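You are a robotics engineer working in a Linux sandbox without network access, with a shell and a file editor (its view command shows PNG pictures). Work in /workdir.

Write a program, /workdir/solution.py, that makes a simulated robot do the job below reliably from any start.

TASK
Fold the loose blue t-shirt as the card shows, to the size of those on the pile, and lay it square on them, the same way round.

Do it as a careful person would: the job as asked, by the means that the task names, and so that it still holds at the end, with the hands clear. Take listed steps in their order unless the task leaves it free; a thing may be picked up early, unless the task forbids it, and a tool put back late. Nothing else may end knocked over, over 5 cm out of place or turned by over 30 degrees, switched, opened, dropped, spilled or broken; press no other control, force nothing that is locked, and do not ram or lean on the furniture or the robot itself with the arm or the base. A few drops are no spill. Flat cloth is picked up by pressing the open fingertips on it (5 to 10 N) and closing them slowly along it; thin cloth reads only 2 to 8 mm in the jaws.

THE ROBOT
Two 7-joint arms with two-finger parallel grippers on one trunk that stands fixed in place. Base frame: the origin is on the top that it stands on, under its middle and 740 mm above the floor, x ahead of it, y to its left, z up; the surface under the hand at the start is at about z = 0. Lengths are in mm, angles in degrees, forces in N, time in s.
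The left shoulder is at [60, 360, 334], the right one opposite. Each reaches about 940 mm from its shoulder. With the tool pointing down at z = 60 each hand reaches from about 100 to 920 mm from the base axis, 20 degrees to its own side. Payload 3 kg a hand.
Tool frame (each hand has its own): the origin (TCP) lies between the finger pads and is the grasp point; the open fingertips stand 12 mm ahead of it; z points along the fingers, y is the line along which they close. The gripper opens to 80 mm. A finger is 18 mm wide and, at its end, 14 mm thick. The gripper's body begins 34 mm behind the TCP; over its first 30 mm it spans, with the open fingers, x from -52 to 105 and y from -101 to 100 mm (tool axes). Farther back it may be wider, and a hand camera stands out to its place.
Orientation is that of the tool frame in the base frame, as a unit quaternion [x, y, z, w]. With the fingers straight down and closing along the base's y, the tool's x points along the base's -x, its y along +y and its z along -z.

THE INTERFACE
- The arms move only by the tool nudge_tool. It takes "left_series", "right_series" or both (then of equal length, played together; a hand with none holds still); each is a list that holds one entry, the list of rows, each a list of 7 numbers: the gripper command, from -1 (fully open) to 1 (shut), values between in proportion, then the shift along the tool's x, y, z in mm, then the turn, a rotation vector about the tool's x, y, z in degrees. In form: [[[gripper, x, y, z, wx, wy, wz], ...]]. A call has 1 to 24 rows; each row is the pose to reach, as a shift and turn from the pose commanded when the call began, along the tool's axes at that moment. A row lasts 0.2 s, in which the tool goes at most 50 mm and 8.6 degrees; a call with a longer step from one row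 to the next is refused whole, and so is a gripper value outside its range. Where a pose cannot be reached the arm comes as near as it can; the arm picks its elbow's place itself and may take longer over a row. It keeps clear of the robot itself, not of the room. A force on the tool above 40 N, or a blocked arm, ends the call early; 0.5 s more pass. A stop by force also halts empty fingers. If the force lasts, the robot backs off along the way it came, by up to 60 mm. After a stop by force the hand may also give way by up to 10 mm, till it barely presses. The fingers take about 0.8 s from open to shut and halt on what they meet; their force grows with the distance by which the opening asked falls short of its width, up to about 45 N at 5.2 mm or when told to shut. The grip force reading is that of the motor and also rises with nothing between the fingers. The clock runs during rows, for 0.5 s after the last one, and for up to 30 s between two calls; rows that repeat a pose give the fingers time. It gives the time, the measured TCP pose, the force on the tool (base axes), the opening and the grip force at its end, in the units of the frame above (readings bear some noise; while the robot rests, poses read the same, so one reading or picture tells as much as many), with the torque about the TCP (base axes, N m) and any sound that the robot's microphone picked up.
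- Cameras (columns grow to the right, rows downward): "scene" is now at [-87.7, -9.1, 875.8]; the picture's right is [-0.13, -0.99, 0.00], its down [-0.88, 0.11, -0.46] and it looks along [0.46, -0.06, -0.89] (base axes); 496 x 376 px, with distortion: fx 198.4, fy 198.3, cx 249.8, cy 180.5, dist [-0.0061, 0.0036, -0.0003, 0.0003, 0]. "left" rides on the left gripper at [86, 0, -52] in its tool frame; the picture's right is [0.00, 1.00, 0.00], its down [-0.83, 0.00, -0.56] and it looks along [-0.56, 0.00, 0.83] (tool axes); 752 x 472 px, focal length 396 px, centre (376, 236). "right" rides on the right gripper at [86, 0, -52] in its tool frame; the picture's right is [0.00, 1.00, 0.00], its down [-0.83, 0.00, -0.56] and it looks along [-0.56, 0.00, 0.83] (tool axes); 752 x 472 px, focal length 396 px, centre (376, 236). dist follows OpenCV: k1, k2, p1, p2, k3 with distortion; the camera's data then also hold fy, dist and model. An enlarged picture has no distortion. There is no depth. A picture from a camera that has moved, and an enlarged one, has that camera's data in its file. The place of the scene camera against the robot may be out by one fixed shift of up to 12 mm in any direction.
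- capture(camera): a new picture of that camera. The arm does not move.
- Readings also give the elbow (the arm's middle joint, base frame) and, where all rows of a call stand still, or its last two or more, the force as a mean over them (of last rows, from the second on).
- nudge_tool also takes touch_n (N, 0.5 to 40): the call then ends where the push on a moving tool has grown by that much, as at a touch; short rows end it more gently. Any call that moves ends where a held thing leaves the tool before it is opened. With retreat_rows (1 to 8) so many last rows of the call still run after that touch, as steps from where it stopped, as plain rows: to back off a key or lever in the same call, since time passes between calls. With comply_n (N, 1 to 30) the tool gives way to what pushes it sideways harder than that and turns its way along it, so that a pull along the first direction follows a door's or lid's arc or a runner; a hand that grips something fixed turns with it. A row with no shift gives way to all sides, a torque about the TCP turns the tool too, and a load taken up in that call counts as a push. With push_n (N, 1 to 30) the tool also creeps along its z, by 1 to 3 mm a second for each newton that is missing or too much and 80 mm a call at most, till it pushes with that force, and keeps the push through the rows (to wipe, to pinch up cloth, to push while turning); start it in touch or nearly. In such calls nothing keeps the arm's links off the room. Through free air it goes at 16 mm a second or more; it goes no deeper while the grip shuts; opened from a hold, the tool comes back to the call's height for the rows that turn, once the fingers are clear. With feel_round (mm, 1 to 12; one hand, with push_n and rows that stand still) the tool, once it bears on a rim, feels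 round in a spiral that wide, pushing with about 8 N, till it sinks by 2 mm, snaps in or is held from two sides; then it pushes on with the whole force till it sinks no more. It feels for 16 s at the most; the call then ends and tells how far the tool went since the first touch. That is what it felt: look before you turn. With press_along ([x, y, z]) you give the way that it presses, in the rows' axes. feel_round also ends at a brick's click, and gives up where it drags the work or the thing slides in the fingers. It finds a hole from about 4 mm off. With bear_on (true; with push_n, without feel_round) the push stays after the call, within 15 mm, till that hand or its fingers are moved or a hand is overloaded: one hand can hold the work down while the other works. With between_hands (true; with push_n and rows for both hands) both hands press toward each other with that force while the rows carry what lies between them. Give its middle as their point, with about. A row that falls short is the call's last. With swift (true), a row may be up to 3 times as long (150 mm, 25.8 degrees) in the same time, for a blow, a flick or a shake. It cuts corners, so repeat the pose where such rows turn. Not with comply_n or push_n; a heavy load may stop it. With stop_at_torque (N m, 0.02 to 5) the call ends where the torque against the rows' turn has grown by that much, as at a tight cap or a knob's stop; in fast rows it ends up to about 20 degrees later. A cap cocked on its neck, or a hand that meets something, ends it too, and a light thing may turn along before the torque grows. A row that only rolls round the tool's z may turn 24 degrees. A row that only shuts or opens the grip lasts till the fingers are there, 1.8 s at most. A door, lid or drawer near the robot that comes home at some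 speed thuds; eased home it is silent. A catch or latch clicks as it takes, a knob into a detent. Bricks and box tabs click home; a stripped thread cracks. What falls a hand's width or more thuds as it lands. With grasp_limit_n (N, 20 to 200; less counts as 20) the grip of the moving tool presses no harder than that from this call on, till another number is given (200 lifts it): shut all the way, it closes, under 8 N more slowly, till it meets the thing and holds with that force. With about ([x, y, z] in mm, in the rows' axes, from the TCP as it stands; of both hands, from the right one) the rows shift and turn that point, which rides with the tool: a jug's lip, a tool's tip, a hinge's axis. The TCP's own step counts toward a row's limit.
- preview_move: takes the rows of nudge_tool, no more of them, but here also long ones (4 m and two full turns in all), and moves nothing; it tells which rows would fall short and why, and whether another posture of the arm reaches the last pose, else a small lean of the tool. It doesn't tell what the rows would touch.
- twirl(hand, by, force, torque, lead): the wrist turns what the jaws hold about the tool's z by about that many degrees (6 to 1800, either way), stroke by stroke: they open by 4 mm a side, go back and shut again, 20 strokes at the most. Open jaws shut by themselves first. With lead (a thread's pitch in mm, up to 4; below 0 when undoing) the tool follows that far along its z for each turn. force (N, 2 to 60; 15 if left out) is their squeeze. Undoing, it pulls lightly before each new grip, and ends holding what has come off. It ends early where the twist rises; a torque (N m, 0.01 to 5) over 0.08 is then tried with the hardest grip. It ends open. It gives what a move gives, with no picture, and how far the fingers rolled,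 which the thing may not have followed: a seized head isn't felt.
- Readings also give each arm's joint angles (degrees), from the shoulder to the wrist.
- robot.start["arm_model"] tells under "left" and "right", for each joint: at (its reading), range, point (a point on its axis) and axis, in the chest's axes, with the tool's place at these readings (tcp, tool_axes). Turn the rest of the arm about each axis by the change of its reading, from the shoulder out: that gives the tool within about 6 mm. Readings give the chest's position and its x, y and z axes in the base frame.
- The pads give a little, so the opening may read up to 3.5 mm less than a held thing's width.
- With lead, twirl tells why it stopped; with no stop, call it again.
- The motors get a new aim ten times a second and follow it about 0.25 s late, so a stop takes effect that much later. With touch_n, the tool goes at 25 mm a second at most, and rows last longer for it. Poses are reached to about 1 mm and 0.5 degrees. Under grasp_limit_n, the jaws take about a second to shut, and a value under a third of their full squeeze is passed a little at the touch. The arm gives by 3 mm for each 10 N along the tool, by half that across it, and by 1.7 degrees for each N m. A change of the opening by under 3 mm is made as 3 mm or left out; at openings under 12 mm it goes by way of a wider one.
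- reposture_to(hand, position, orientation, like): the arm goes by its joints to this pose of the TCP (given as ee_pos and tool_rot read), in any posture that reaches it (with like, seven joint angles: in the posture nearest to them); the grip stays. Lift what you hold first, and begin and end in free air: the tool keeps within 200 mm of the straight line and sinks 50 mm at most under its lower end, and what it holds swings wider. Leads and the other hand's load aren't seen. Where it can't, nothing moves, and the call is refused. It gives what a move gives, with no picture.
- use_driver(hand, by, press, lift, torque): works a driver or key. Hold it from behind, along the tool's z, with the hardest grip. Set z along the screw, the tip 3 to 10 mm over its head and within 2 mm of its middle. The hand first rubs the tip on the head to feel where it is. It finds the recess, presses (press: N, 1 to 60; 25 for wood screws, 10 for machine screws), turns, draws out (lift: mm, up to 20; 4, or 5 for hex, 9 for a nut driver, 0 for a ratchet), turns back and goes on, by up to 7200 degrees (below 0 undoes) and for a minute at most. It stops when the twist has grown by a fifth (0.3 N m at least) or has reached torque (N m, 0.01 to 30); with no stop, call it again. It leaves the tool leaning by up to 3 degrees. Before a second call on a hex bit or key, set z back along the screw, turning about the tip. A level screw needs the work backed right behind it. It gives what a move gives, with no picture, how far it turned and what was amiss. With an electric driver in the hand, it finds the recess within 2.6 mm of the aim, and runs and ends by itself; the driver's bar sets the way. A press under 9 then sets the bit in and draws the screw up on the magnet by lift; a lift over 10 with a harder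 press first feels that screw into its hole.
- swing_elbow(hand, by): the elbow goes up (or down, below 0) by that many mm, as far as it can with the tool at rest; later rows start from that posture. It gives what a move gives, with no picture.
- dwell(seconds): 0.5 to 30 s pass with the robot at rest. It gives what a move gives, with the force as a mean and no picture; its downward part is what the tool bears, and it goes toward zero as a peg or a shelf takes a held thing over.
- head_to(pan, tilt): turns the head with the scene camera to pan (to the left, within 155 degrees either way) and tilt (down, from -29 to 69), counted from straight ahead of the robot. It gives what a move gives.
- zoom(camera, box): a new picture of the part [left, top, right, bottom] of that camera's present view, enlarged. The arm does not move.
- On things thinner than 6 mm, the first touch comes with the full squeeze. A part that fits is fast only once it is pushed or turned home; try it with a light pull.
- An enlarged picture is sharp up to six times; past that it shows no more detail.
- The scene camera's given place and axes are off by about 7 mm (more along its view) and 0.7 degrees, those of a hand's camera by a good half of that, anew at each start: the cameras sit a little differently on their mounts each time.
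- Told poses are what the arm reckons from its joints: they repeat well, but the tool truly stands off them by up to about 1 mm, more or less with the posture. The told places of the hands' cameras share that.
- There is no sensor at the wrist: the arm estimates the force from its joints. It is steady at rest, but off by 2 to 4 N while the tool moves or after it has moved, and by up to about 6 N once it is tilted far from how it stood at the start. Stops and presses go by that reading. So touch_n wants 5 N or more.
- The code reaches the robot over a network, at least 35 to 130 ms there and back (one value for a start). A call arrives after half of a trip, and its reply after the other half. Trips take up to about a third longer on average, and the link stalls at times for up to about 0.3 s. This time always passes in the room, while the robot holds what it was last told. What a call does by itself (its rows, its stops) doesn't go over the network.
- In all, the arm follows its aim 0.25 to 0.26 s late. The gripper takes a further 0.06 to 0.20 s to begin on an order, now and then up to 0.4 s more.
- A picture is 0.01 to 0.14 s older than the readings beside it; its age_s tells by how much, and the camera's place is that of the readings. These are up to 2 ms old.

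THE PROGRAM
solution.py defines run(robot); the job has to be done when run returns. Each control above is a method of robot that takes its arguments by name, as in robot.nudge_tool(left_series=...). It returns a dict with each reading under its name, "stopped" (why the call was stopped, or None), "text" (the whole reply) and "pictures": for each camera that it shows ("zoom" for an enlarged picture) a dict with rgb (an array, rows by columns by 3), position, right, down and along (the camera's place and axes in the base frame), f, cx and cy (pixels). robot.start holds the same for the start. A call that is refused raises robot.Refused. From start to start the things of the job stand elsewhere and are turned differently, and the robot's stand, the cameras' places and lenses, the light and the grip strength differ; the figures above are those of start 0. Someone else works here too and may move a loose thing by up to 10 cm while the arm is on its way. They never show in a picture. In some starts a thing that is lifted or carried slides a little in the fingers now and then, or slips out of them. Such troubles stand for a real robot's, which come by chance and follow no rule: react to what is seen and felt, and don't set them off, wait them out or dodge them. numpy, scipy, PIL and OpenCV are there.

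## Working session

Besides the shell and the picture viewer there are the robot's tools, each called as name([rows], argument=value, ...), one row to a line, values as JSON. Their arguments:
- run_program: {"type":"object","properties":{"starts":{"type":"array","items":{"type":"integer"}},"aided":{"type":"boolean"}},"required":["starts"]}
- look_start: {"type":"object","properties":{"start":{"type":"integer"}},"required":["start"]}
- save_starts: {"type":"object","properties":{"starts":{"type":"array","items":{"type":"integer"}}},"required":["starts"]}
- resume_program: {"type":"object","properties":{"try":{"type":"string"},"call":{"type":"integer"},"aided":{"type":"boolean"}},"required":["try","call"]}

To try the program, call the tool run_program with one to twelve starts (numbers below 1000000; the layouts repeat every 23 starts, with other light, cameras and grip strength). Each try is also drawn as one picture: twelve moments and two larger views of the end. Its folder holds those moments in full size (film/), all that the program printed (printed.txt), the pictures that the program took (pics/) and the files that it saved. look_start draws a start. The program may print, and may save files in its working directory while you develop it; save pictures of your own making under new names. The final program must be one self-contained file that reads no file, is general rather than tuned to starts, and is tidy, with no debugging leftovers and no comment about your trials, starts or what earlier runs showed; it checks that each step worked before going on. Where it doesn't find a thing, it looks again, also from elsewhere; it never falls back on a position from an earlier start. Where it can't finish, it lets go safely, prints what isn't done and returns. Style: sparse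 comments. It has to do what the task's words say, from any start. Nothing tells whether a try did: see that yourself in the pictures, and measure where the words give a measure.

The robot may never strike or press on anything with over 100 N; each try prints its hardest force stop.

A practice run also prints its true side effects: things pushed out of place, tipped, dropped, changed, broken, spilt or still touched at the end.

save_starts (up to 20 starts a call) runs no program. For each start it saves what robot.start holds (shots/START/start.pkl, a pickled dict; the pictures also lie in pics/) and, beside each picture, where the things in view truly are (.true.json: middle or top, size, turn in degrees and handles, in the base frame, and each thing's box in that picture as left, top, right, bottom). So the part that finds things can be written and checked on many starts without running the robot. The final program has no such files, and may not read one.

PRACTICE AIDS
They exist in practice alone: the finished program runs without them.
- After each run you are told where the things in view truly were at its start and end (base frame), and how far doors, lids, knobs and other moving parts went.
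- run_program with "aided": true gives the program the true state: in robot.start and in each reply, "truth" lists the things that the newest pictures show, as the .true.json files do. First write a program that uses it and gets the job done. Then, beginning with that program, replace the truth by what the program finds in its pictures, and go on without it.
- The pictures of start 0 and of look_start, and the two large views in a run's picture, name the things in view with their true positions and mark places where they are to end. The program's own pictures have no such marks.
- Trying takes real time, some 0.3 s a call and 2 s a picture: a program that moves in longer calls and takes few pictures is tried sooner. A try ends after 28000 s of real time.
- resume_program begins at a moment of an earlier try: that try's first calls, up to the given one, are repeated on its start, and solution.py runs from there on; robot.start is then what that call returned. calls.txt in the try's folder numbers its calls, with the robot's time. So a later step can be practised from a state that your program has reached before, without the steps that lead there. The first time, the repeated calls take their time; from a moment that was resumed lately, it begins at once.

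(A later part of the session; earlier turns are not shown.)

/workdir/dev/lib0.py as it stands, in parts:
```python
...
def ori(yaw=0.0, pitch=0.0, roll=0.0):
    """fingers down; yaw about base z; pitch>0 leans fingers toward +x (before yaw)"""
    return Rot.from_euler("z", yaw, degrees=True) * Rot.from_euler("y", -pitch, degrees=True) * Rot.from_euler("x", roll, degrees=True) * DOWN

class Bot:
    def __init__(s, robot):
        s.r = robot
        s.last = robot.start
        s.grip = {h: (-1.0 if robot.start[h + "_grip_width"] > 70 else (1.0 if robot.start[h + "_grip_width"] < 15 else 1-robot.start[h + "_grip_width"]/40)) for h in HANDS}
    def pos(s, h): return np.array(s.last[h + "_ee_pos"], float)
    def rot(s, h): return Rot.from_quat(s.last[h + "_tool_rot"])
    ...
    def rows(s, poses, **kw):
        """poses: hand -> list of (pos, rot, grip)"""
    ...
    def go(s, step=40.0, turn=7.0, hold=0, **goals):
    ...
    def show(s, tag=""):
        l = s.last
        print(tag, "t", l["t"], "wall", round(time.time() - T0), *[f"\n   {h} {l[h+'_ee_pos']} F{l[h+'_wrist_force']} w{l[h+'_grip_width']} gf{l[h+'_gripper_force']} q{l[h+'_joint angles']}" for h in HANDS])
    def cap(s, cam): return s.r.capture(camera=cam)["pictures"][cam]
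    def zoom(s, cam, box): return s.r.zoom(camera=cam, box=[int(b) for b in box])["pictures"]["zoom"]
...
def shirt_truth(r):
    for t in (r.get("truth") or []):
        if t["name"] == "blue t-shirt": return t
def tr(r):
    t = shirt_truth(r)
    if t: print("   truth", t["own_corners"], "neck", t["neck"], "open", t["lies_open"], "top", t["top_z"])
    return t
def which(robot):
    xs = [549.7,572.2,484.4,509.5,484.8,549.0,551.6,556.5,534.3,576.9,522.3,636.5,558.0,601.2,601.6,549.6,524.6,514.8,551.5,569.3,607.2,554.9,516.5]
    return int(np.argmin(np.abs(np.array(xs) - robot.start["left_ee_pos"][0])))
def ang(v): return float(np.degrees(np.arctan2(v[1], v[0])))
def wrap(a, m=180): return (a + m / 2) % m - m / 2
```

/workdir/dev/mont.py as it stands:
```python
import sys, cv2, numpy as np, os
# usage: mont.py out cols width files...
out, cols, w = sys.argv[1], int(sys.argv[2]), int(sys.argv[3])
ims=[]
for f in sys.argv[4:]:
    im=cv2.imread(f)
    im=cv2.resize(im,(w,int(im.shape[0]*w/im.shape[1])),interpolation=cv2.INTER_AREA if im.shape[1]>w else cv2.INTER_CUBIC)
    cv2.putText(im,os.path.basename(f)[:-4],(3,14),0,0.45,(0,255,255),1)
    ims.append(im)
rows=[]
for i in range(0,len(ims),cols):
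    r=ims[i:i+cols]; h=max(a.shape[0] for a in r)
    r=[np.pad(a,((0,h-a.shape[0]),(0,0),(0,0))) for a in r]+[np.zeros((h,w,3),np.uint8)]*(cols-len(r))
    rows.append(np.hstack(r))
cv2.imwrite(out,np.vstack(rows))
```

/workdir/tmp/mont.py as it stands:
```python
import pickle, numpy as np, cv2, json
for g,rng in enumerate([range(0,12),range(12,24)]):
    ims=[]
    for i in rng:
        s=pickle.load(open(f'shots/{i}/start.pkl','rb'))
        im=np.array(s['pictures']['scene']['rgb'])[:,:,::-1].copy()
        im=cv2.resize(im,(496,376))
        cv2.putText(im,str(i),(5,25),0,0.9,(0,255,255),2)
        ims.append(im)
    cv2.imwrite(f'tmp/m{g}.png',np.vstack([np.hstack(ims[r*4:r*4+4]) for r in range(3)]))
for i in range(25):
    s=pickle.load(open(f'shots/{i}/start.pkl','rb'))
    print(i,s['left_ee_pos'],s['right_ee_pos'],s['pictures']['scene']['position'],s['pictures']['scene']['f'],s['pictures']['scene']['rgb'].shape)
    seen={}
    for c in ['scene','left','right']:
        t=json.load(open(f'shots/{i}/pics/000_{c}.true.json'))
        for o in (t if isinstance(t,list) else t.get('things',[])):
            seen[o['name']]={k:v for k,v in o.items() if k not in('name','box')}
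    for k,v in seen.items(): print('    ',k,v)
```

run_program(starts=[1,4,5,7], aided=true)

```text
start 1: the program ran to its end; ended at 20 s after 8 calls; force stops 0; side effects: none; picture: runs/005_start1/film.png
truly, at the start (base frame, mm): blue t-shirt middle [180.0, -105.0, 26.0], its own corners (two of the hem, then the upper outer ends) [[121.0, -112.0, 6.0], [159.0, -74.0, 2.0], [181.0, -140.0, 1.0], [219.0, 36.0, 7.0]], the middle of its top edge [229.0, -79.0, 2.0], 20% lying open; folding card middle [557.0, -654.0, 133.0], turned -104.0 degrees; folded blue t-shirt middle [181.0, -579.0, 52.0], turned -71.0 degrees
truly, at the end (base frame, mm): blue t-shirt middle [184.0, -89.0, 24.0], its own corners (two of the hem, then the upper outer ends) [[124.0, -99.0, 6.0], [160.0, -72.0, 2.0], [181.0, -135.0, 1.0], [210.0, 33.0, 17.0]], the middle of its top edge [236.0, -69.0, 2.0], 21% lying open; folded blue t-shirt middle [181.0, -579.0, 52.0], turned -71.0 degrees; folded blue t-shirt middle [192.0, -576.0, 31.0], turned -70.0 degrees; folded blue t-shirt middle [185.0, -570.0, 10.0], turned -73.0 degrees
 t 4.5 wall 4 
   left [212.1, 12.5, 45.2] F[-1.5, -2.9, 1.1] w50.2 gf0.1 q[48.0, 14.7, 13.2, 157.2, -22.1, 9.1, 67.1] 
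   right [299.6, -500.0, 420.4] F[1.0, 0.0, -1.5] w80.2 gf0.0 q[-23.4, -53.0, -4.8, 149.6, -3.9, 83.3, -25.9]
stopped: stopped in row 7 (left hand): the force on the tool changed by as much as was asked; the commanded pose now lies on the row's line, as far along as the tool got
touch t 6.6 wall 14 
   left [213.2, 10.8, 23.5] F[0.3, -1.6, 5.5] w49.8 gf0.1 q[54.5, 19.3, 6.3, 155.9, -23.7, 4.8, 68.5] 
   right [299.6, -500.0, 420.3] F[1.2, -0.4, -2.4] w80.2 gf0.1 q[-23.4, -53.0, -4.8, 149.6, -3.9, 83.3, -25.9]
shut t 12.7 wall 47 
   left [212.7, 10.0, 23.0] F[0.3, -3.0, 6.2] w0.4 gf1.1 q[53.6, 19.5, 7.4, 155.4, -22.9, 6.1, 68.0] 
   right [299.6, -500.0, 420.4] F[1.3, -0.3, -2.3] w80.2 gf0.0 q[-23.4, -53.0, -4.8, 149.6, -3.9, 83.3, -25.9]
up t 19.5 wall 60 
   left [379.4, 79.1, 760.1] F[0.1, -1.2, -1.1] w0.0 gf0.0 q[36.4, 7.5, 6.4, 37.5, -1.1, 134.7, -3.1] 
   right [249.5, -430.5, 400.8] F[0.4, 0.5, -0.1] w80.2 gf0.2 q[4.1, -76.1, -49.3, 158.7, 7.6, 92.0, -91.0]
   truth [[124.0, -99.0, 6.0], [160.0, -72.0, 2.0], [181.0, -135.0, 1.0], [210.0, 33.0, 17.0]] neck [236.0, -69.0, 2.0] open 0.21 top 80.0
   truth [[124.0, -99.0, 6.0], [160.0, -72.0, 2.0], [181.0, -135.0, 1.0], [210.0, 33.0, 17.0]] neck [236.0, -69.0, 2.0] open 0.21 top 80.0

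start 4: the program ran to its end; ended at 18 s after 8 calls; force stops 0; side effects: crew shirt is still touched; picture: runs/005_start4/film.png
truly, at the start (base frame, mm): blue t-shirt middle [244.0, -152.0, 26.0], its own corners (two of the hem, then the upper outer ends) [[192.0, -182.0, 6.0], [212.0, -132.0, 2.0], [258.0, -184.0, 1.0], [223.0, -8.0, 7.0]], the middle of its top edge [278.0, -109.0, 2.0], 21% lying open; folding card middle [510.0, -578.0, 133.0], turned -101.0 degrees; folded blue t-shirt middle [178.0, -621.0, 52.0], turned -86.0 degrees
truly, at the end (base frame, mm): blue t-shirt middle [397.0, 57.0, 476.0], its own corners (two of the hem, then the upper outer ends) [[398.0, 22.0, 380.0], [364.0, 83.0, 220.0], [442.0, 56.0, 273.0], [361.0, 97.0, 765.0]], the middle of its top edge [382.0, 123.0, 525.0], 12% lying open; folded blue t-shirt middle [178.0, -621.0, 52.0], turned -86.0 degrees; folded blue t-shirt middle [191.0, -618.0, 31.0], turned -85.0 degrees; folding card middle [510.0, -578.0, 133.0], turned -101.0 degrees; folded blue t-shirt middle [184.0, -615.0, 10.0], turned -87.0 degrees
 t 5.5 wall 3 
   left [225.9, -33.1, 44.5] F[-2.0, 2.9, 0.1] w50.0 gf0.1 q[55.5, 18.3, 8.9, 149.5, -13.0, 12.5, -4.9] 
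   right [300.2, -500.1, 419.9] F[0.6, -0.2, -1.1] w80.1 gf0.0 q[-23.4, -52.8, -4.9, 149.5, -3.9, 83.3, -25.9]
stopped: stopped in row 8 (left hand): the force on the tool changed by as much as was asked; the commanded pose now lies on the row's line, as far along as the tool got
touch t 7.6 wall 9 
   left [227.2, -32.6, 14.9] F[-1.8, 3.0, 1.0] w50.0 gf0.0 q[57.9, 24.0, 5.8, 147.8, -15.5, 8.4, -3.1] 
   right [300.2, -500.0, 419.9] F[0.7, -0.1, -1.1] w80.1 gf0.1 q[-23.4, -52.8, -4.9, 149.5, -3.8, 83.3, -25.9]
shut t 9.0 wall 16 
   left [226.7, -32.3, 14.6] F[-3.1, 0.2, 5.6] w3.5 gf31.0 q[57.6, 24.0, 6.1, 147.7, -15.5, 9.0, -3.6] 
   right [300.1, -500.0, 419.9] F[0.6, 0.0, -1.1] w80.1 gf0.0 q[-23.4, -52.8, -4.9, 149.5, -3.8, 83.3, -25.9]
up t 17.5 wall 65 
   left [377.8, 78.8, 760.7] F[-0.7, 3.8, -0.7] w3.5 gf31.1 q[35.9, 8.3, 7.6, 36.0, -1.8, 135.6, -2.6] 
   right [249.9, -429.9, 399.7] F[1.7, -1.6, -0.7] w80.1 gf0.1 q[3.9, -75.9, -49.1, 158.8, 7.6, 91.9, -90.7]
   truth [[397.0, 23.0, 380.0], [364.0, 81.0, 220.0], [443.0, 55.0, 273.0], [361.0, 97.0, 766.0]] neck [383.0, 124.0, 525.0] open 0.12 top 768.0
   truth [[398.0, 22.0, 380.0], [364.0, 83.0, 220.0], [442.0, 56.0, 273.0], [361.0, 97.0, 765.0]] neck [382.0, 123.0, 525.0] open 0.12 top 768.0

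start 5: the program ran to its end; ended at 17 s after 8 calls; force stops 0; side effects: crew shirt is still touched; picture: runs/005_start5/film.png
truly, at the start (base frame, mm): blue t-shirt middle [238.0, -140.0, 26.0], its own corners (two of the hem, then the upper outer ends) [[182.0, -161.0, 6.0], [211.0, -115.0, 2.0], [247.0, -174.0, 1.0], [243.0, 6.0, 7.0]], the middle of its top edge [280.0, -104.0, 2.0], 20% lying open; folded blue t-shirt middle [164.0, -570.0, 52.0], turned -72.0 degrees; folded blue t-shirt middle [175.0, -566.0, 31.0], turned -71.0 degrees; folding card middle [504.0, -673.0, 133.0], turned -81.0 degrees
truly, at the end (base frame, mm): blue t-shirt middle [377.0, 90.0, 550.0], its own corners (two of the hem, then the upper outer ends) [[379.0, 157.0, 402.0], [320.0, 57.0, 610.0], [353.0, 28.0, 570.0], [378.0, 107.0, 305.0]], the middle of its top edge [371.0, 12.0, 463.0], 10% lying open; folded blue t-shirt middle [164.0, -570.0, 52.0], turned -72.0 degrees; folded blue t-shirt middle [175.0, -566.0, 31.0], turned -71.0 degrees; folded blue t-shirt middle [168.0, -561.0, 10.0], turned -73.0 degrees
 t 4.9 wall 6 
   left [238.2, -250.0, 45.0] F[-0.1, 0.8, -0.7] w50.1 gf0.5 q[37.9, 49.0, 38.3, 103.8, -43.1, 43.1, 100.2] 
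   right [299.6, -499.9, 419.8] F[0.1, -0.6, 0.4] w80.1 gf0.0 q[-1.7, -56.7, -19.6, 149.0, -16.3, 86.3, -11.7]
stopped: stopped in row 8 (left hand): the force on the tool changed by as much as was asked; the commanded pose now lies on the row's line, as far along as the tool got
touch t 7.0 wall 22 
   left [239.9, -249.3, 23.8] F[0.5, -0.5, 1.0] w49.8 gf0.2 q[39.3, 51.1, 36.3, 102.8, -44.1, 41.5, 100.5] 
   right [299.4, -500.0, 419.8] F[-0.1, -0.5, 0.5] w80.1 gf0.1 q[-1.7, -56.8, -19.6, 149.0, -16.3, 86.3, -11.7]
shut t 9.3 wall 44 
   left [239.3, -249.7, 22.1] F[-0.1, 1.5, 4.3] w4.2 gf29.7 q[39.7, 51.0, 35.8, 103.2, -44.8, 40.5, 101.1] 
   right [299.5, -500.0, 419.8] F[0.1, -0.5, 0.5] w80.1 gf0.0 q[-1.7, -56.8, -19.6, 149.0, -16.3, 86.3, -11.7]
up t 17.2 wall 84 
   left [381.1, 79.5, 760.7] F[0.7, 0.8, -2.4] w4.2 gf30.4 q[12.2, 13.5, 47.1, 31.4, -14.7, 138.3, 2.2] 
   right [250.0, -429.9, 400.1] F[-0.3, 1.5, 1.0] w80.1 gf0.1 q[10.3, -83.9, -53.2, 159.0, 1.7, 91.0, -82.7]
   truth [[378.0, 158.0, 402.0], [321.0, 56.0, 610.0], [355.0, 27.0, 570.0], [378.0, 108.0, 305.0]] neck [374.0, 11.0, 463.0] open 0.1 top 767.0
   truth [[379.0, 157.0, 402.0], [320.0, 57.0, 610.0], [354.0, 28.0, 570.0], [378.0, 108.0, 305.0]] neck [372.0, 12.0, 463.0] open 0.1 top 767.0

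start 7: the program ran to its end; ended at 18 s after 8 calls; force stops 0; side effects: crew shirt is still touched; picture: runs/005_start7/film.png
truly, at the start (base frame, mm): blue t-shirt middle [217.0, -97.0, 26.0], its own corners (two of the hem, then the upper outer ends) [[157.0, -95.0, 6.0], [201.0, -64.0, 2.0], [212.0, -132.0, 1.0], [277.0, 36.0, 7.0]], the middle of its top edge [269.0, -79.0, 2.0], 20% lying open; folding card middle [458.0, -596.0, 133.0], turned -72.0 degrees; folded blue t-shirt middle [102.0, -571.0, 52.0], turned -76.0 degrees; folded blue t-shirt middle [113.0, -565.0, 31.0], turned -75.0 degrees
truly, at the end (base frame, mm): blue t-shirt middle [385.0, 95.0, 497.0], its own corners (two of the hem, then the upper outer ends) [[383.0, 38.0, 700.0], [452.0, 12.0, 563.0], [458.0, 61.0, 300.0], [346.0, 51.0, 358.0]], the middle of its top edge [340.0, 118.0, 309.0], 11% lying open; folded blue t-shirt middle [102.0, -571.0, 52.0], turned -76.0 degrees; folding card middle [458.0, -596.0, 133.0], turned -72.0 degrees
 t 6.4 wall 5 
   left [114.4, -78.6, 45.0] F[-0.7, 0.7, -0.1] w50.0 gf0.1 q[60.4, 20.7, 18.0, 146.0, -23.9, 15.5, 0.5] 
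   right [300.2, -500.0, 420.2] F[-0.7, 1.0, -0.8] w79.9 gf0.0 q[-12.0, -54.2, -12.7, 149.2, -10.4, 84.4, -18.4]
stopped: stopped in row 7 (left hand): the force on the tool changed by as much as was asked; the commanded pose now lies on the row's line, as far along as the tool got
touch t 8.5 wall 15 
   left [115.0, -80.5, 24.4] F[0.0, 0.6, 3.0] w50.0 gf0.1 q[63.6, 24.4, 14.0, 144.5, -27.5, 12.9, 3.3] 
   right [300.1, -499.9, 420.2] F[-0.8, 1.1, -0.6] w79.9 gf0.0 q[-12.0, -54.2, -12.7, 149.2, -10.4, 84.4, -18.4]
shut t 10.8 wall 29 
   left [114.7, -80.1, 23.1] F[-0.4, -0.5, 3.9] w4.0 gf34.1 q[63.7, 24.7, 14.0, 144.3, -27.3, 13.1, 3.8] 
   right [300.1, -499.9, 420.2] F[-0.8, 1.1, -0.6] w79.9 gf0.0 q[-12.0, -54.2, -12.7, 149.2, -10.4, 84.4, -18.4]
up t 18.0 wall 68 
   left [379.3, 79.4, 759.5] F[-0.4, -0.6, -0.2] w3.6 gf34.4 q[29.6, 8.2, 15.5, 36.7, -3.0, 135.3, -2.2] 
   right [249.7, -430.7, 400.6] F[0.9, 0.1, 1.2] w79.9 gf0.1 q[9.4, -83.0, -52.7, 158.9, 2.4, 91.0, -83.7]
   truth [[382.0, 38.0, 700.0], [455.0, 13.0, 564.0], [469.0, 70.0, 302.0], [348.0, 47.0, 358.0]] neck [341.0, 115.0, 308.0] open 0.11 top 761.0
   truth [[382.0, 38.0, 700.0], [452.0, 11.0, 563.0], [462.0, 64.0, 300.0], [347.0, 50.0, 358.0]] neck [341.0, 118.0, 309.0] open 0.11 top 761.0
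```

```bash
cd /workdir; for d in $(ls -d runs/* | tail -4); do echo $d; grep -v "^   right" $d/printed.txt | cut -c1-200; ls $d/pics | tail -4; done
```

```text
runs/005_start1
 t 4.5 wall 4 
   left [212.1, 12.5, 45.2] F[-1.5, -2.9, 1.1] w50.2 gf0.1 q[48.0, 14.7, 13.2, 157.2, -22.1, 9.1, 67.1] 
stopped: stopped in row 7 (left hand): the force on the tool changed by as much as was asked; the commanded pose now lies on the row's line, as far along as the tool got
touch t 6.6 wall 14 
   left [213.2, 10.8, 23.5] F[0.3, -1.6, 5.5] w49.8 gf0.1 q[54.5, 19.3, 6.3, 155.9, -23.7, 4.8, 68.5] 
shut t 12.7 wall 47 
   left [212.7, 10.0, 23.0] F[0.3, -3.0, 6.2] w0.4 gf1.1 q[53.6, 19.5, 7.4, 155.4, -22.9, 6.1, 68.0] 
up t 19.5 wall 60 
   left [379.4, 79.1, 760.1] F[0.1, -1.2, -1.1] w0.0 gf0.0 q[36.4, 7.5, 6.4, 37.5, -1.1, 134.7, -3.1] 
   truth [[124.0, -99.0, 6.0], [160.0, -72.0, 2.0], [181.0, -135.0, 1.0], [210.0, 33.0, 17.0]] neck [236.0, -69.0, 2.0] open 0.21 top 80.0
   truth [[124.0, -99.0, 6.0], [160.0, -72.0, 2.0], [181.0, -135.0, 1.0], [210.0, 33.0, 17.0]] neck [236.0, -69.0, 2.0] open 0.21 top 80.0
010_scene.json
010_scene.png
011_right.json
011_right.png
runs/005_start4
 t 5.5 wall 3 
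   left [225.9, -33.1, 44.5] F[-2.0, 2.9, 0.1] w50.0 gf0.1 q[55.5, 18.3, 8.9, 149.5, -13.0, 12.5, -4.9] 
stopped: stopped in row 8 (left hand): the force on the tool changed by as much as was asked; the commanded pose now lies on the row's line, as far along as the tool got
touch t 7.6 wall 9 
   left [227.2, -32.6, 14.9] F[-1.8, 3.0, 1.0] w50.0 gf0.0 q[57.9, 24.0, 5.8, 147.8, -15.5, 8.4, -3.1] 
shut t 9.0 wall 16 
   left [226.7, -32.3, 14.6] F[-3.1, 0.2, 5.6] w3.5 gf31.0 q[57.6, 24.0, 6.1, 147.7, -15.5, 9.0, -3.6] 
up t 17.5 wall 65 
   left [377.8, 78.8, 760.7] F[-0.7, 3.8, -0.7] w3.5 gf31.1 q[35.9, 8.3, 7.6, 36.0, -1.8, 135.6, -2.6] 
   truth [[397.0, 23.0, 380.0], [364.0, 81.0, 220.0], [443.0, 55.0, 273.0], [361.0, 97.0, 766.0]] neck [383.0, 124.0, 525.0] open 0.12 top 768.0
   truth [[398.0, 22.0, 380.0], [364.0, 83.0, 220.0], [442.0, 56.0, 273.0], [361.0, 97.0, 765.0]] neck [382.0, 123.0, 525.0] open 0.12 top 768.0
009_scene.json
009_scene.png
010_right.json
010_right.png
runs/005_start5
 t 4.9 wall 6 
   left [238.2, -250.0, 45.0] F[-0.1, 0.8, -0.7] w50.1 gf0.5 q[37.9, 49.0, 38.3, 103.8, -43.1, 43.1, 100.2] 
stopped: stopped in row 8 (left hand): the force on the tool changed by as much as was asked; the commanded pose now lies on the row's line, as far along as the tool got
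touch t 7.0 wall 22 
   left [239.9, -249.3, 23.8] F[0.5, -0.5, 1.0] w49.8 gf0.2 q[39.3, 51.1, 36.3, 102.8, -44.1, 41.5, 100.5] 
shut t 9.3 wall 44 
   left [239.3, -249.7, 22.1] F[-0.1, 1.5, 4.3] w4.2 gf29.7 q[39.7, 51.0, 35.8, 103.2, -44.8, 40.5, 101.1] 
up t 17.2 wall 84 
   left [381.1, 79.5, 760.7] F[0.7, 0.8, -2.4] w4.2 gf30.4 q[12.2, 13.5, 47.1, 31.4, -14.7, 138.3, 2.2] 
   truth [[378.0, 158.0, 402.0], [321.0, 56.0, 610.0], [355.0, 27.0, 570.0], [378.0, 108.0, 305.0]] neck [374.0, 11.0, 463.0] open 0.1 top 767.0
   truth [[379.0, 157.0, 402.0], [320.0, 57.0, 610.0], [354.0, 28.0, 570.0], [378.0, 108.0, 305.0]] neck [372.0, 12.0, 463.0] open 0.1 top 767.0
009_scene.json
009_scene.png
010_right.json
010_right.png
runs/005_start7
 t 6.4 wall 5 
   left [114.4, -78.6, 45.0] F[-0.7, 0.7, -0.1] w50.0 gf0.1 q[60.4, 20.7, 18.0, 146.0, -23.9, 15.5, 0.5] 
stopped: stopped in row 7 (left hand): the force on the tool changed by as much as was asked; the commanded pose now lies on the row's line, as far along as the tool got
touch t 8.5 wall 15 
   left [115.0, -80.5, 24.4] F[0.0, 0.6, 3.0] w50.0 gf0.1 q[63.6, 24.4, 14.0, 144.5, -27.5, 12.9, 3.3] 
shut t 10.8 wall 29 
   left [114.7, -80.1, 23.1] F[-0.4, -0.5, 3.9] w4.0 gf34.1 q[63.7, 24.7, 14.0, 144.3, -27.3, 13.1, 3.8] 
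up t 18.0 wall 68 
   left [379.3, 79.4, 759.5] F[-0.4, -0.6, -0.2] w3.6 gf34.4 q[29.6, 8.2, 15.5, 36.7, -3.0, 135.3, -2.2] 
   truth [[382.0, 38.0, 700.0], [455.0, 13.0, 564.0], [469.0, 70.0, 302.0], [348.0, 47.0, 358.0]] neck [341.0, 115.0, 308.0] open 0.11 top 761.0
   truth [[382.0, 38.0, 700.0], [452.0, 11.0, 563.0], [462.0, 64.0, 300.0], [347.0, 50.0, 358.0]] neck [341.0, 118.0, 309.0] open 0.11 top 761.0
009_scene.json
009_scene.png
010_right.json
010_right.png
```

```bash
cd /workdir; python3 dev/mont.py tmp/a.png 3 560 runs/005_start{4,5,7}/pics/009_scene.png runs/005_start{4,5,7}/pics/010_right.png
```

```text
(no output)
```

View /workdir/tmp/a.png

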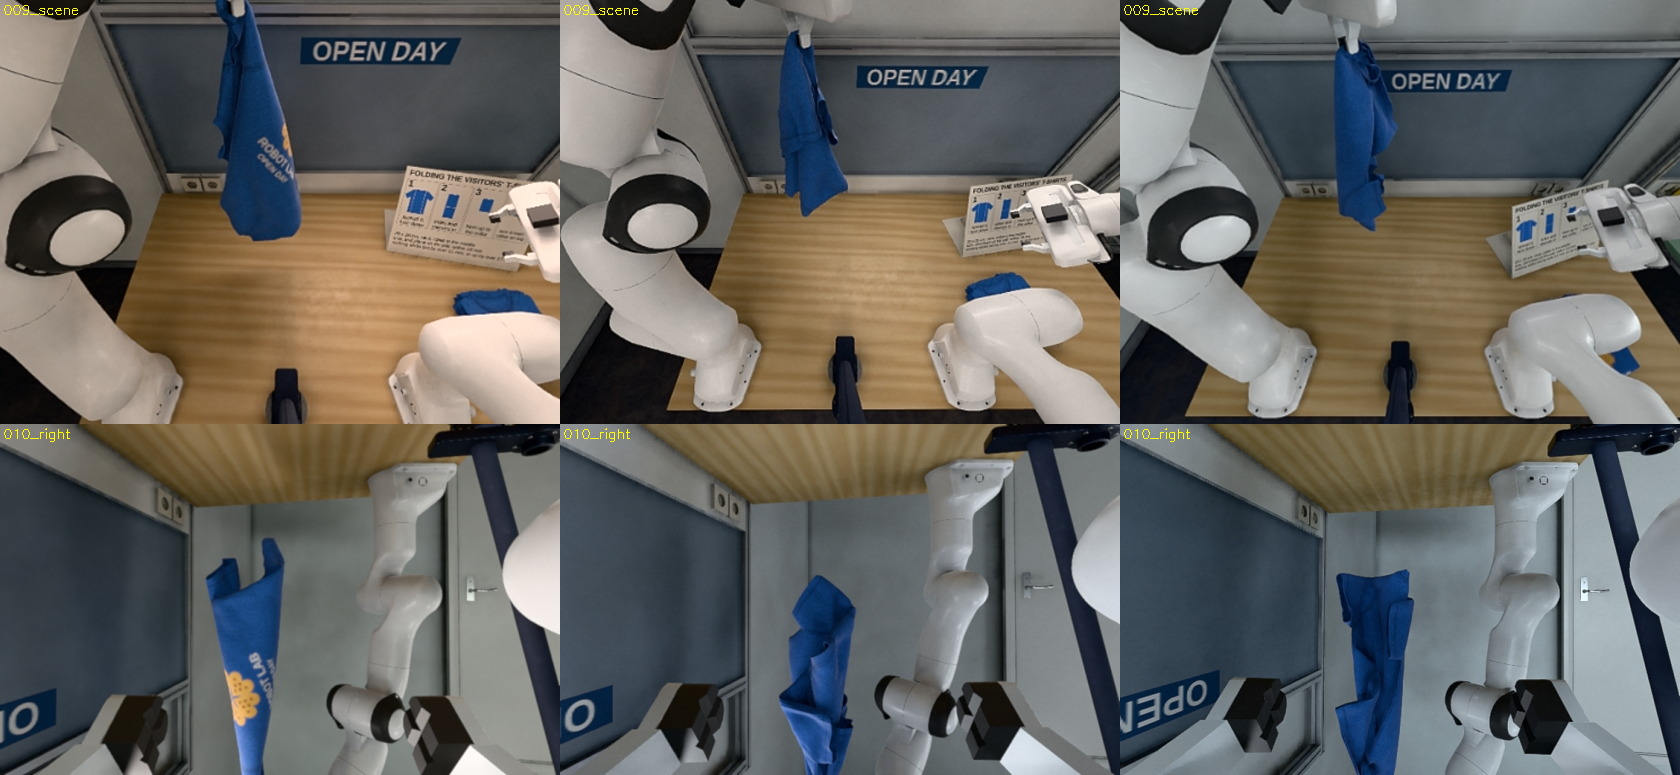

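```bash
cd /workdir
cat > dev/lib1.py <<'E'
import builtins
_log = open("log.txt", "a")
def print(*a, **k):
    builtins.print(*a, file=_log, flush=True)
X1, Y1, RES = 720.0, 700.0, 2.0
GH, GW = 410, 570
def grid_xy(r, c): return np.stack([X1 - np.asarray(r) * RES, Y1 - np.asarray(c) * RES], -1)
def grid_rc(p): p = np.asarray(p, float); return np.stack([(X1 - p[..., 0]) / RES, (Y1 - p[..., 1]) / RES], -1)
def project(pic, P):
    d = np.asarray(P, float) - np.asarray(pic["position"])
    z = np.maximum(d @ np.asarray(pic["along"]), 1e-3)
    x, y = d @ np.asarray(pic["right"]) / z, d @ np.asarray(pic["down"]) / z
    if "dist" in pic:
        k1, k2, p1, p2, k3 = pic["dist"]; r2 = x * x + y * y; s = 1 + k1 * r2 + k2 * r2 ** 2 + k3 * r2 ** 3
        x, y = x * s + 2 * p1 * x * y + p2 * (r2 + 2 * x * x), y * s + p1 * (r2 + 2 * y * y) + 2 * p2 * x * y
    return np.stack([pic["f"] * x + pic["cx"], pic.get("fy", pic["f"]) * y + pic["cy"]], -1)
def topview(pic, z=4.0):
    r, c = np.mgrid[:GH, :GW]
    uv = project(pic, np.dstack([grid_xy(r, c), np.full(r.shape, z)])).astype(np.float32)
    return cv2.remap(np.asarray(pic["rgb"]), uv[..., 0] - 0.5, uv[..., 1] - 0.5, cv2.INTER_LINEAR)
def blue(rgb):
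    f = cv2.GaussianBlur(rgb.astype(np.float32), (0, 0), 0.7)
    return (f[..., 2] - f[..., 0]) / (f[..., 2] + f[..., 0] + 12) > 0.3
def shirt_mask(top):
    from scipy import ndimage as ndi
    m = blue(top); m[:, int(grid_rc([0, -400])[1]):] = False
    m = ndi.binary_opening(m, iterations=1)
    lab, n = ndi.label(m)
    m = lab == 1 + np.argmax(ndi.sum(m, lab, range(1, n + 1)))
    return ndi.binary_fill_holes(m)
_n = [0]
def save(top, tag, marks=(), t=None):
    im = top[:, :, ::-1].copy()
    for p in marks: cv2.circle(im, tuple(int(v) for v in grid_rc(p)[::-1]), 3, (0, 0, 255), -1)
    if t:
        for p, s in zip(t["own_corners"] + [t["neck"]], ["H1", "H2", "S1", "S2", "N"]):
            q = tuple(int(v) for v in grid_rc(p)[::-1]); cv2.circle(im, q, 2, (0, 255, 0), -1); cv2.putText(im, s, q, 0, 0.4, (0, 255, 0), 1)
    _n[0] += 1
    cv2.imwrite(f"v{_n[0]:02d}_{tag}.png", im)
def look(b, tag=None):
    ref = b.scene
    uv = project(ref, [[x, y, 0] for x in (60, 680) for y in (-330, 560)])
    box = np.r_[uv.min(0), uv.max(0)].clip(0, [496, 376, 496, 376])
    r = b.r.zoom(camera="scene", box=[int(v) for v in box])
    top = topview(r["pictures"]["zoom"])
    b.t = tr(r)
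    if tag: save(top, tag, t=b.t)
    return top
def pts_of(m): return grid_xy(*np.nonzero(m))
def unit(v): return np.asarray(v, float) / np.linalg.norm(v)
def P3(p, z): return np.array([p[0], p[1], z], float)
FAST = dict(step=48, turn=8.4)
def pinch(b, spots, g=-0.4, z0=45):
    """spots: hand -> (xy, rot)"""
    b.go(**{h: [(P3(p, max(130, z0 + 60)), q, g), (P3(p, z0), q)] for h, (p, q) in spots.items()}, **FAST)
    for h, (p, q) in spots.items():
        b.go(**{h: (P3(p, 5), q)}, step=5, touch_n=6)
    b.rows({h: [(P3(p, b.pos(h)[2] - 1.5), q, k) for k in (0.3, 1)] for h, (p, q) in spots.items()})
    print("pinch", {h: (b.pos(h).tolist(), b.last[h + "_grip_width"], b.last[h + "_wrist_force"]) for h in spots}, "t", b.last["t"])
    return all(b.last[h + "_grip_width"] > 1.2 for h in spots)
E
cat > dev/e4.py <<'E'
def far_tip(m, src):
    P = pts_of(m); d = np.linalg.norm(P - src[:2], axis=1)
    tip = P[d > d.max() - 3].mean(0)
    near = P[np.linalg.norm(P - tip, axis=1) < 45]
    return tip, unit(near.mean(0) - tip)
def lay1(b, first=False):
    q = ori(-20)
    p = b.pos("left")
    b.go(left=[(p + [10, 0, 200],), ([340, -40, 450], q), ([340, -80, 660], q)], **FAST, hold=3)
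    b.go(left=[([340, -80, 600], q), ([340, 400, 120], ori(20)), ([340, 470, 60], ori(30))], **FAST)
def run(robot):
    b = Bot(robot)
    k = which(robot)
    t = shirt_truth(robot.start)
    c = np.array(t["centre"]); s2 = np.array(t["own_corners"][3])
    tip = [s2, np.array(t["corners"][0]), np.array(t["corners"][3]), np.array(t["corners"][1])][k % 4]
    u = unit((c - tip)[:2])
    robot.head_to(pan=0, tilt=58)
    b.scene = b.cap("scene")
    RP = ([250, -480, 420], ori(0), -1)
    q = ori(wrap(ang(u) + 30) - 30)
    b.go(left=([380, 50, 300], q), right=RP, **FAST)
    pinch(b, {"left": (tip[:2] + u * 22, q)}, z0=60)
    lay1(b)
    top = look(b, "lay1"); m = shirt_mask(top)
    tip, u = far_tip(m, b.pos("left"))
    b.go(left=[(None, None, -0.4), (b.pos("left") + [0, 0, 100],)], **FAST)
    pinch(b, {"left": (tip + u * 20, ori(wrap(ang(u) + 50) - 50))})
    lay1(b)
    top = look(b, "lay2"); m = shirt_mask(top)
    tip, u = far_tip(m, b.pos("left"))
    q = ori(wrap(ang(u) - 50) + 50)
    b.go(right=([280, -200, 380], q), **FAST)
    pinch(b, {"right": (tip + u * 20, q)})
    L = np.linalg.norm(b.pos("left") - b.pos("right")); print("L", L)
    yl, yr = 170 + L / 2 - 8, 170 - L / 2 + 8
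    ql, qr = ori(-10) , b.rot("right")
    b.go(left=([330, yl, 480],), right=([330, yr, 480],), **FAST, hold=2)
    b.show("up")
    robot.head_to(pan=10, tilt=40)
    tr(robot.capture(camera="scene"))
    robot.head_to(pan=0, tilt=58)
    if k < 8:
        b.go(left=[([580, yl, 440],), ([220, yl, 60],), ([190, yl, 30],)], right=[([580, yr, 440],), ([220, yr, 60],), ([190, yr, 30],)], **FAST)
    else:
        b.go(left=[([220, yl, 440],), ([560, yl, 80],), ([600, yl, 30],)], right=[([220, yr, 440],), ([560, yr, 80],), ([600, yr, 30],)], **FAST)
    b.go(left=[(None, None, -0.4), (b.pos("left") + [0, 0, 150],), ([350, 560, 420], ori(0))], right=[(None, None, -0.4), (b.pos("right") + [0, 0, 350],), ([250, -400, 420], ori(0))], **FAST)
    look(b, "lay3")
    b.show("end")
E
cat dev/lib0.py dev/lib1.py dev/e4.py > solution.py
```

```text
(no output)
```

run_program(starts=[4,5,6,7,8,9,10,11], aided=true)

```text
start 4: the program ran to its end; ended at 67 s after 27 calls; force stops 2, the hardest at 40 N; side effects: none; picture: runs/006_start4/film.png
truly, at the start (base frame, mm): blue t-shirt middle [244.0, -152.0, 26.0], its own corners (two of the hem, then the upper outer ends) [[192.0, -182.0, 6.0], [212.0, -132.0, 2.0], [258.0, -184.0, 1.0], [223.0, -8.0, 7.0]], the middle of its top edge [278.0, -109.0, 2.0], 21% lying open; folding card middle [510.0, -578.0, 133.0], turned -101.0 degrees; folded blue t-shirt middle [178.0, -621.0, 52.0], turned -86.0 degrees
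truly, at the end (base frame, mm): folded blue t-shirt middle [178.0, -621.0, 52.0], turned -86.0 degrees

start 5: the program ran to its end; ended at 69 s after 27 calls; force stops 1, the hardest at 40 N; side effects: none; picture: runs/006_start5/film.png
truly, at the start (base frame, mm): blue t-shirt middle [238.0, -140.0, 26.0], its own corners (two of the hem, then the upper outer ends) [[182.0, -161.0, 6.0], [211.0, -115.0, 2.0], [247.0, -174.0, 1.0], [243.0, 6.0, 7.0]], the middle of its top edge [280.0, -104.0, 2.0], 20% lying open; folded blue t-shirt middle [164.0, -570.0, 52.0], turned -72.0 degrees; folded blue t-shirt middle [175.0, -566.0, 31.0], turned -71.0 degrees; folding card middle [504.0, -673.0, 133.0], turned -81.0 degrees
truly, at the end (base frame, mm): blue t-shirt middle [335.0, 202.0, 13.0], its own corners (two of the hem, then the upper outer ends) [[342.0, 127.0, 2.0], [305.0, -55.0, 2.0], [480.0, 104.0, 1.0], [384.0, 415.0, 1.0]], the middle of its top edge [354.0, 353.0, 2.0], 41% lying open; folded blue t-shirt middle [164.0, -570.0, 52.0], turned -72.0 degrees; folded blue t-shirt middle [175.0, -566.0, 31.0], turned -71.0 degrees; folded blue t-shirt middle [168.0, -561.0, 10.0], turned -73.0 degrees

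start 6: the program crashed; ended at 8 s after 6 calls; force stops 0; side effects: none; picture: runs/006_start6/film.png
truly, at the start (base frame, mm): blue t-shirt middle [225.0, -174.0, 26.0], its own corners (two of the hem, then the upper outer ends) [[166.0, -184.0, 6.0], [202.0, -144.0, 2.0], [227.0, -209.0, 1.0], [255.0, -31.0, 7.0]], the middle of its top edge [272.0, -145.0, 2.0], 20% lying open; folding card middle [481.0, -546.0, 133.0], turned -95.0 degrees; folded blue t-shirt middle [186.0, -565.0, 52.0], turned -97.0 degrees; folded blue t-shirt middle [195.0, -572.0, 31.0], turned -96.0 degrees
truly, at the end (base frame, mm): blue t-shirt middle [225.0, -174.0, 26.0], its own corners (two of the hem, then the upper outer ends) [[166.0, -184.0, 6.0], [202.0, -144.0, 2.0], [227.0, -209.0, 1.0], [255.0, -31.0, 7.0]], the middle of its top edge [272.0, -145.0, 2.0], 20% lying open; folded blue t-shirt middle [186.0, -565.0, 52.0], turned -97.0 degrees; folded blue t-shirt middle [195.0, -572.0, 31.0], turned -96.0 degrees; folded blue t-shirt middle [190.0, -568.0, 10.0], turned -98.0 degrees; folding card middle [481.0, -546.0, 133.0], turned -95.0 degrees
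Traceback (most recent call last):
  File "solution.py", line 170, in run
    pinch(b, {"left": (tip[:2] + u * 22, q)}, z0=60)
    ~~~~~^^^^^^^^^^^^^^^^^^^^^^^^^^^^^^^^^^^^^^^^^^^
  File "solution.py", line 144, in pinch
    b.go(**{h: (P3(p, 5), q)}, step=5, touch_n=6)
    ~~~~^^^^^^^^^^^^^^^^^^^^^^^^^^^^^^^^^^^^^^^^^
  File "solution.py", line 65, in go
    r = s.rows(out, **kw)
  File "solution.py", line 36, in rows
    r = s.keep(s.r.nudge_tool(**args, **kw))
               ~~~~~~~~~~~~~~^^^^^^^^^^^^^^
Refused: row 1 steps farther than a row can; nothing moved

start 7: the program ran to its end; ended at 75 s after 27 calls; force stops 0; side effects: none; picture: runs/006_start7/film.png
truly, at the start (base frame, mm): blue t-shirt middle [217.0, -97.0, 26.0], its own corners (two of the hem, then the upper outer ends) [[157.0, -95.0, 6.0], [201.0, -64.0, 2.0], [212.0, -132.0, 1.0], [277.0, 36.0, 7.0]], the middle of its top edge [269.0, -79.0, 2.0], 20% lying open; folding card middle [458.0, -596.0, 133.0], turned -72.0 degrees; folded blue t-shirt middle [102.0, -571.0, 52.0], turned -76.0 degrees; folded blue t-shirt middle [113.0, -565.0, 31.0], turned -75.0 degrees
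truly, at the end (base frame, mm): blue t-shirt middle [321.0, 132.0, 16.0], its own corners (two of the hem, then the upper outer ends) [[329.0, 327.0, 13.0], [341.0, 363.0, 2.0], [434.0, 61.0, 4.0], [350.0, -28.0, 1.0]], the middle of its top edge [320.0, -11.0, 10.0], 33% lying open; folded blue t-shirt middle [102.0, -571.0, 52.0], turned -76.0 degrees; folding card middle [458.0, -596.0, 133.0], turned -72.0 degrees; folded blue t-shirt middle [113.0, -565.0, 31.0], turned -75.0 degrees

start 8: the program ran to its end; ended at 71 s after 27 calls; force stops 0; side effects: none; picture: runs/006_start8/film.png
truly, at the start (base frame, mm): blue t-shirt middle [191.0, -125.0, 26.0], its own corners (two of the hem, then the upper outer ends) [[132.0, -132.0, 6.0], [170.0, -94.0, 2.0], [192.0, -160.0, 1.0], [229.0, 16.0, 7.0]], the middle of its top edge [240.0, -99.0, 2.0], 20% lying open; folding card middle [576.0, -477.0, 133.0], turned -101.0 degrees; folded blue t-shirt middle [156.0, -581.0, 52.0], turned -111.0 degrees
truly, at the end (base frame, mm): blue t-shirt middle [488.0, 160.0, 11.0], its own corners (two of the hem, then the upper outer ends) [[423.0, 213.0, 2.0], [593.0, 438.0, 6.0], [299.0, 263.0, 8.0], [624.0, -77.0, 22.0]], the middle of its top edge [444.0, 49.0, 4.0], 56% lying open; folded blue t-shirt middle [156.0, -581.0, 52.0], turned -111.0 degrees; folded blue t-shirt middle [164.0, -588.0, 31.0], turned -110.0 degrees

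start 9: the program crashed; ended at 15 s after 9 calls; force stops 0; side effects: crew shirt is still touched; picture: runs/006_start9/film.png
truly, at the start (base frame, mm): blue t-shirt middle [191.0, -107.0, 26.0], its own corners (two of the hem, then the upper outer ends) [[138.0, -133.0, 6.0], [161.0, -85.0, 2.0], [203.0, -139.0, 1.0], [181.0, 39.0, 7.0]], the middle of its top edge [229.0, -66.0, 2.0], 21% lying open; folding card middle [499.0, -550.0, 133.0], turned -104.0 degrees
truly, at the end (base frame, mm): blue t-shirt middle [190.0, -138.0, 58.0], its own corners (two of the hem, then the upper outer ends) [[140.0, -169.0, 11.0], [191.0, -234.0, 61.0], [198.0, -241.0, 20.0], [193.0, 30.0, 7.0]], the middle of its top edge [237.0, -96.0, 3.0], 22% lying open; folding card middle [499.0, -550.0, 133.0], turned -104.0 degrees
Traceback (most recent call last):
  File "solution.py", line 171, in run
    lay1(b)
    ~~~~^^^
  File "solution.py", line 157, in lay1
    b.go(left=[([340, -80, 600], q), ([340, 400, 120], ori(20)), ([340, 470, 60], ori(30))], **FAST)
    ~~~~^^^^^^^^^^^^^^^^^^^^^^^^^^^^^^^^^^^^^^^^^^^^^^^^^^^^^^^^^^^^^^^^^^^^^^^^^^^^^^^^^^^^^^^^^^^^
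  File "solution.py", line 65, in go
    r = s.rows(out, **kw)
  File "solution.py", line 36, in rows
    r = s.keep(s.r.nudge_tool(**args, **kw))
               ~~~~~~~~~~~~~~^^^^^^^^^^^^^^
Refused: row 1 steps farther than a row can; nothing moved

start 10: the program crashed; ended at 10 s after 9 calls; force stops 0; side effects: none; picture: runs/006_start10/film.png
truly, at the start (base frame, mm): blue t-shirt middle [167.0, -121.0, 26.0], its own corners (two of the hem, then the upper outer ends) [[113.0, -146.0, 6.0], [137.0, -98.0, 2.0], [178.0, -154.0, 1.0], [159.0, 25.0, 7.0]], the middle of its top edge [205.0, -81.0, 2.0], 20% lying open; folded blue t-shirt middle [262.0, -539.0, 52.0], turned -75.0 degrees; folded blue t-shirt middle [274.0, -533.0, 31.0], turned -74.0 degrees; folded blue t-shirt middle [267.0, -530.0, 10.0], turned -77.0 degrees; folding card middle [598.0, -687.0, 133.0], turned -92.0 degrees
truly, at the end (base frame, mm): blue t-shirt middle [167.0, -121.0, 26.0], its own corners (two of the hem, then the upper outer ends) [[113.0, -146.0, 6.0], [137.0, -98.0, 2.0], [178.0, -154.0, 1.0], [159.0, 25.0, 7.0]], the middle of its top edge [205.0, -81.0, 2.0], 20% lying open; folded blue t-shirt middle [262.0, -539.0, 52.0], turned -75.0 degrees; folded blue t-shirt middle [274.0, -533.0, 31.0], turned -74.0 degrees; folded blue t-shirt middle [267.0, -530.0, 10.0], turned -77.0 degrees
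Traceback (most recent call last):
  File "solution.py", line 171, in run
    lay1(b)
    ~~~~^^^
  File "solution.py", line 157, in lay1
    b.go(left=[([340, -80, 600], q), ([340, 400, 120], ori(20)), ([340, 470, 60], ori(30))], **FAST)
    ~~~~^^^^^^^^^^^^^^^^^^^^^^^^^^^^^^^^^^^^^^^^^^^^^^^^^^^^^^^^^^^^^^^^^^^^^^^^^^^^^^^^^^^^^^^^^^^^
  File "solution.py", line 65, in go
    r = s.rows(out, **kw)
  File "solution.py", line 36, in rows
    r = s.keep(s.r.nudge_tool(**args, **kw))
               ~~~~~~~~~~~~~~^^^^^^^^^^^^^^
Refused: row 1 steps farther than a row can; nothing moved

start 11: the program ran to its end; ended at 73 s after 27 calls; force stops 0; side effects: none; picture: runs/006_start11/film.png
truly, at the start (base frame, mm): blue t-shirt middle [181.0, -12.0, 26.0], its own corners (two of the hem, then the upper outer ends) [[133.0, -46.0, 6.0], [148.0, 5.0, 2.0], [198.0, -42.0, 1.0], [148.0, 130.0, 7.0]], the middle of its top edge [212.0, 34.0, 2.0], 20% lying open; folding card middle [478.0, -441.0, 133.0], turned -94.0 degrees; folded blue t-shirt middle [121.0, -580.0, 52.0], turned -103.0 degrees
truly, at the end (base frame, mm): blue t-shirt middle [506.0, 183.0, 16.0], its own corners (two of the hem, then the upper outer ends) [[456.0, 235.0, 2.0], [623.0, 385.0, 2.0], [355.0, 296.0, 1.0], [602.0, -43.0, 1.0]], the middle of its top edge [444.0, 46.0, 2.0], 43% lying open; folding card middle [478.0, -441.0, 133.0], turned -94.0 degrees; folded blue t-shirt middle [121.0, -580.0, 52.0], turned -103.0 degrees; folded blue t-shirt middle [129.0, -592.0, 31.0], turned -101.0 degrees
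```

```bash
cd /workdir; ls runs/006_start4; cat runs/006_start4/log.txt | cut -c1-220
```

```text
calls.txt
film
film.png
log.txt
pics
printed.txt
solution.py
v01_lay1.png
v02_lay2.png
v03_lay3.png
stopped: stopped in row 12 (left hand): the force on the tool changed by as much as was asked; the commanded pose now lies on the row's line, as far along as the tool got
pinch {'left': ([225.9, -29.7, 14.9], 3.5, [-1.5, -0.8, 7.3])} t 10.7
   truth [[408.0, 149.0, 11.0], [385.0, -46.0, 3.0], [402.0, 68.0, 2.0], [321.0, 461.0, 65.0]] neck [303.0, 292.0, 2.0] open 0.41 top 69.0
stopped: stopped in row 9 (left hand): the force on the tool changed by as much as was asked; the commanded pose now lies on the row's line, as far along as the tool got
pinch {'left': ([386.8, -29.1, 14.4], 3.1, [-2.6, 3.8, 6.4])} t 32.9
   truth [[336.0, 231.0, 2.0], [342.0, 474.0, 52.0], [291.0, 188.0, 1.0], [244.0, -69.0, 21.0]] neck [377.0, 45.0, 17.0] open 0.39 top 67.0
stopped: stopped in row 9 (right hand): the force on the tool passed its limit at 40 N (the readings are from after the stop); the commanded pose is now the measured one
stopped: stopped in row 2 (right hand): the force on the tool passed its limit at 40 N (the readings are from after the stop); the commanded pose is now the measured one
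pinch {'right': ([258.9, -56.5, 12.9], 21.3, [2.2, -0.1, -0.2])} t 51.4
L 535.8425235085398
up t 55.0 wall 182 
   left [329.8, 430.4, 479.7] F[-1.2, 1.1, -0.5] w3.1 gf31.5 q[107.5, 65.2, -149.4, 137.4, 28.1, 102.4, -21.7] 
   right [330.9, -89.5, 478.9] F[1.0, 0.0, -1.1] w0.0 gf24.1 q[16.4, -34.5, 21.2, 127.6, 11.8, 85.4, -61.3]
   truth [[279.0, 485.0, 158.0], [333.0, 433.0, 471.0], [290.0, 454.0, 97.0], [286.0, 229.0, 10.0]] neck [368.0, 411.0, 10.0] open 0.14 top 485.0
stopped: stopped in row 15 (left hand): the arm was blocked; the commanded pose is now the measured one
  short left 172.4 1.3 [309.2 430.7 154.5] [110.6, 84.9, -98.6, 174.4, 80.7, 84.2, -33.2]
  short right 171.6 0.2 [308.6 -89.6 154. ] [20.8, -11.6, 29.0, 161.6, 11.5, 29.3, -55.1]
   truth [[558.0, 494.0, 14.0], [252.0, 442.0, 2.0], [587.0, 479.0, 1.0], [349.0, 269.0, 9.0]] neck [478.0, 414.0, 7.0] open 0.25 top 64.0
end t 66.7 wall 216 
   left [351.5, 559.8, 419.3] F[-3.0, -0.1, 1.9] w56.3 gf0.1 q[86.9, 54.7, -138.7, 138.5, 32.8, 88.6, -67.5] 
   right [248.7, -399.7, 420.4] F[0.1, 1.3, 0.6] w56.0 gf0.0 q[-13.8, -71.0, 1.0, 156.5, 1.0, 94.3, -12.9]
```

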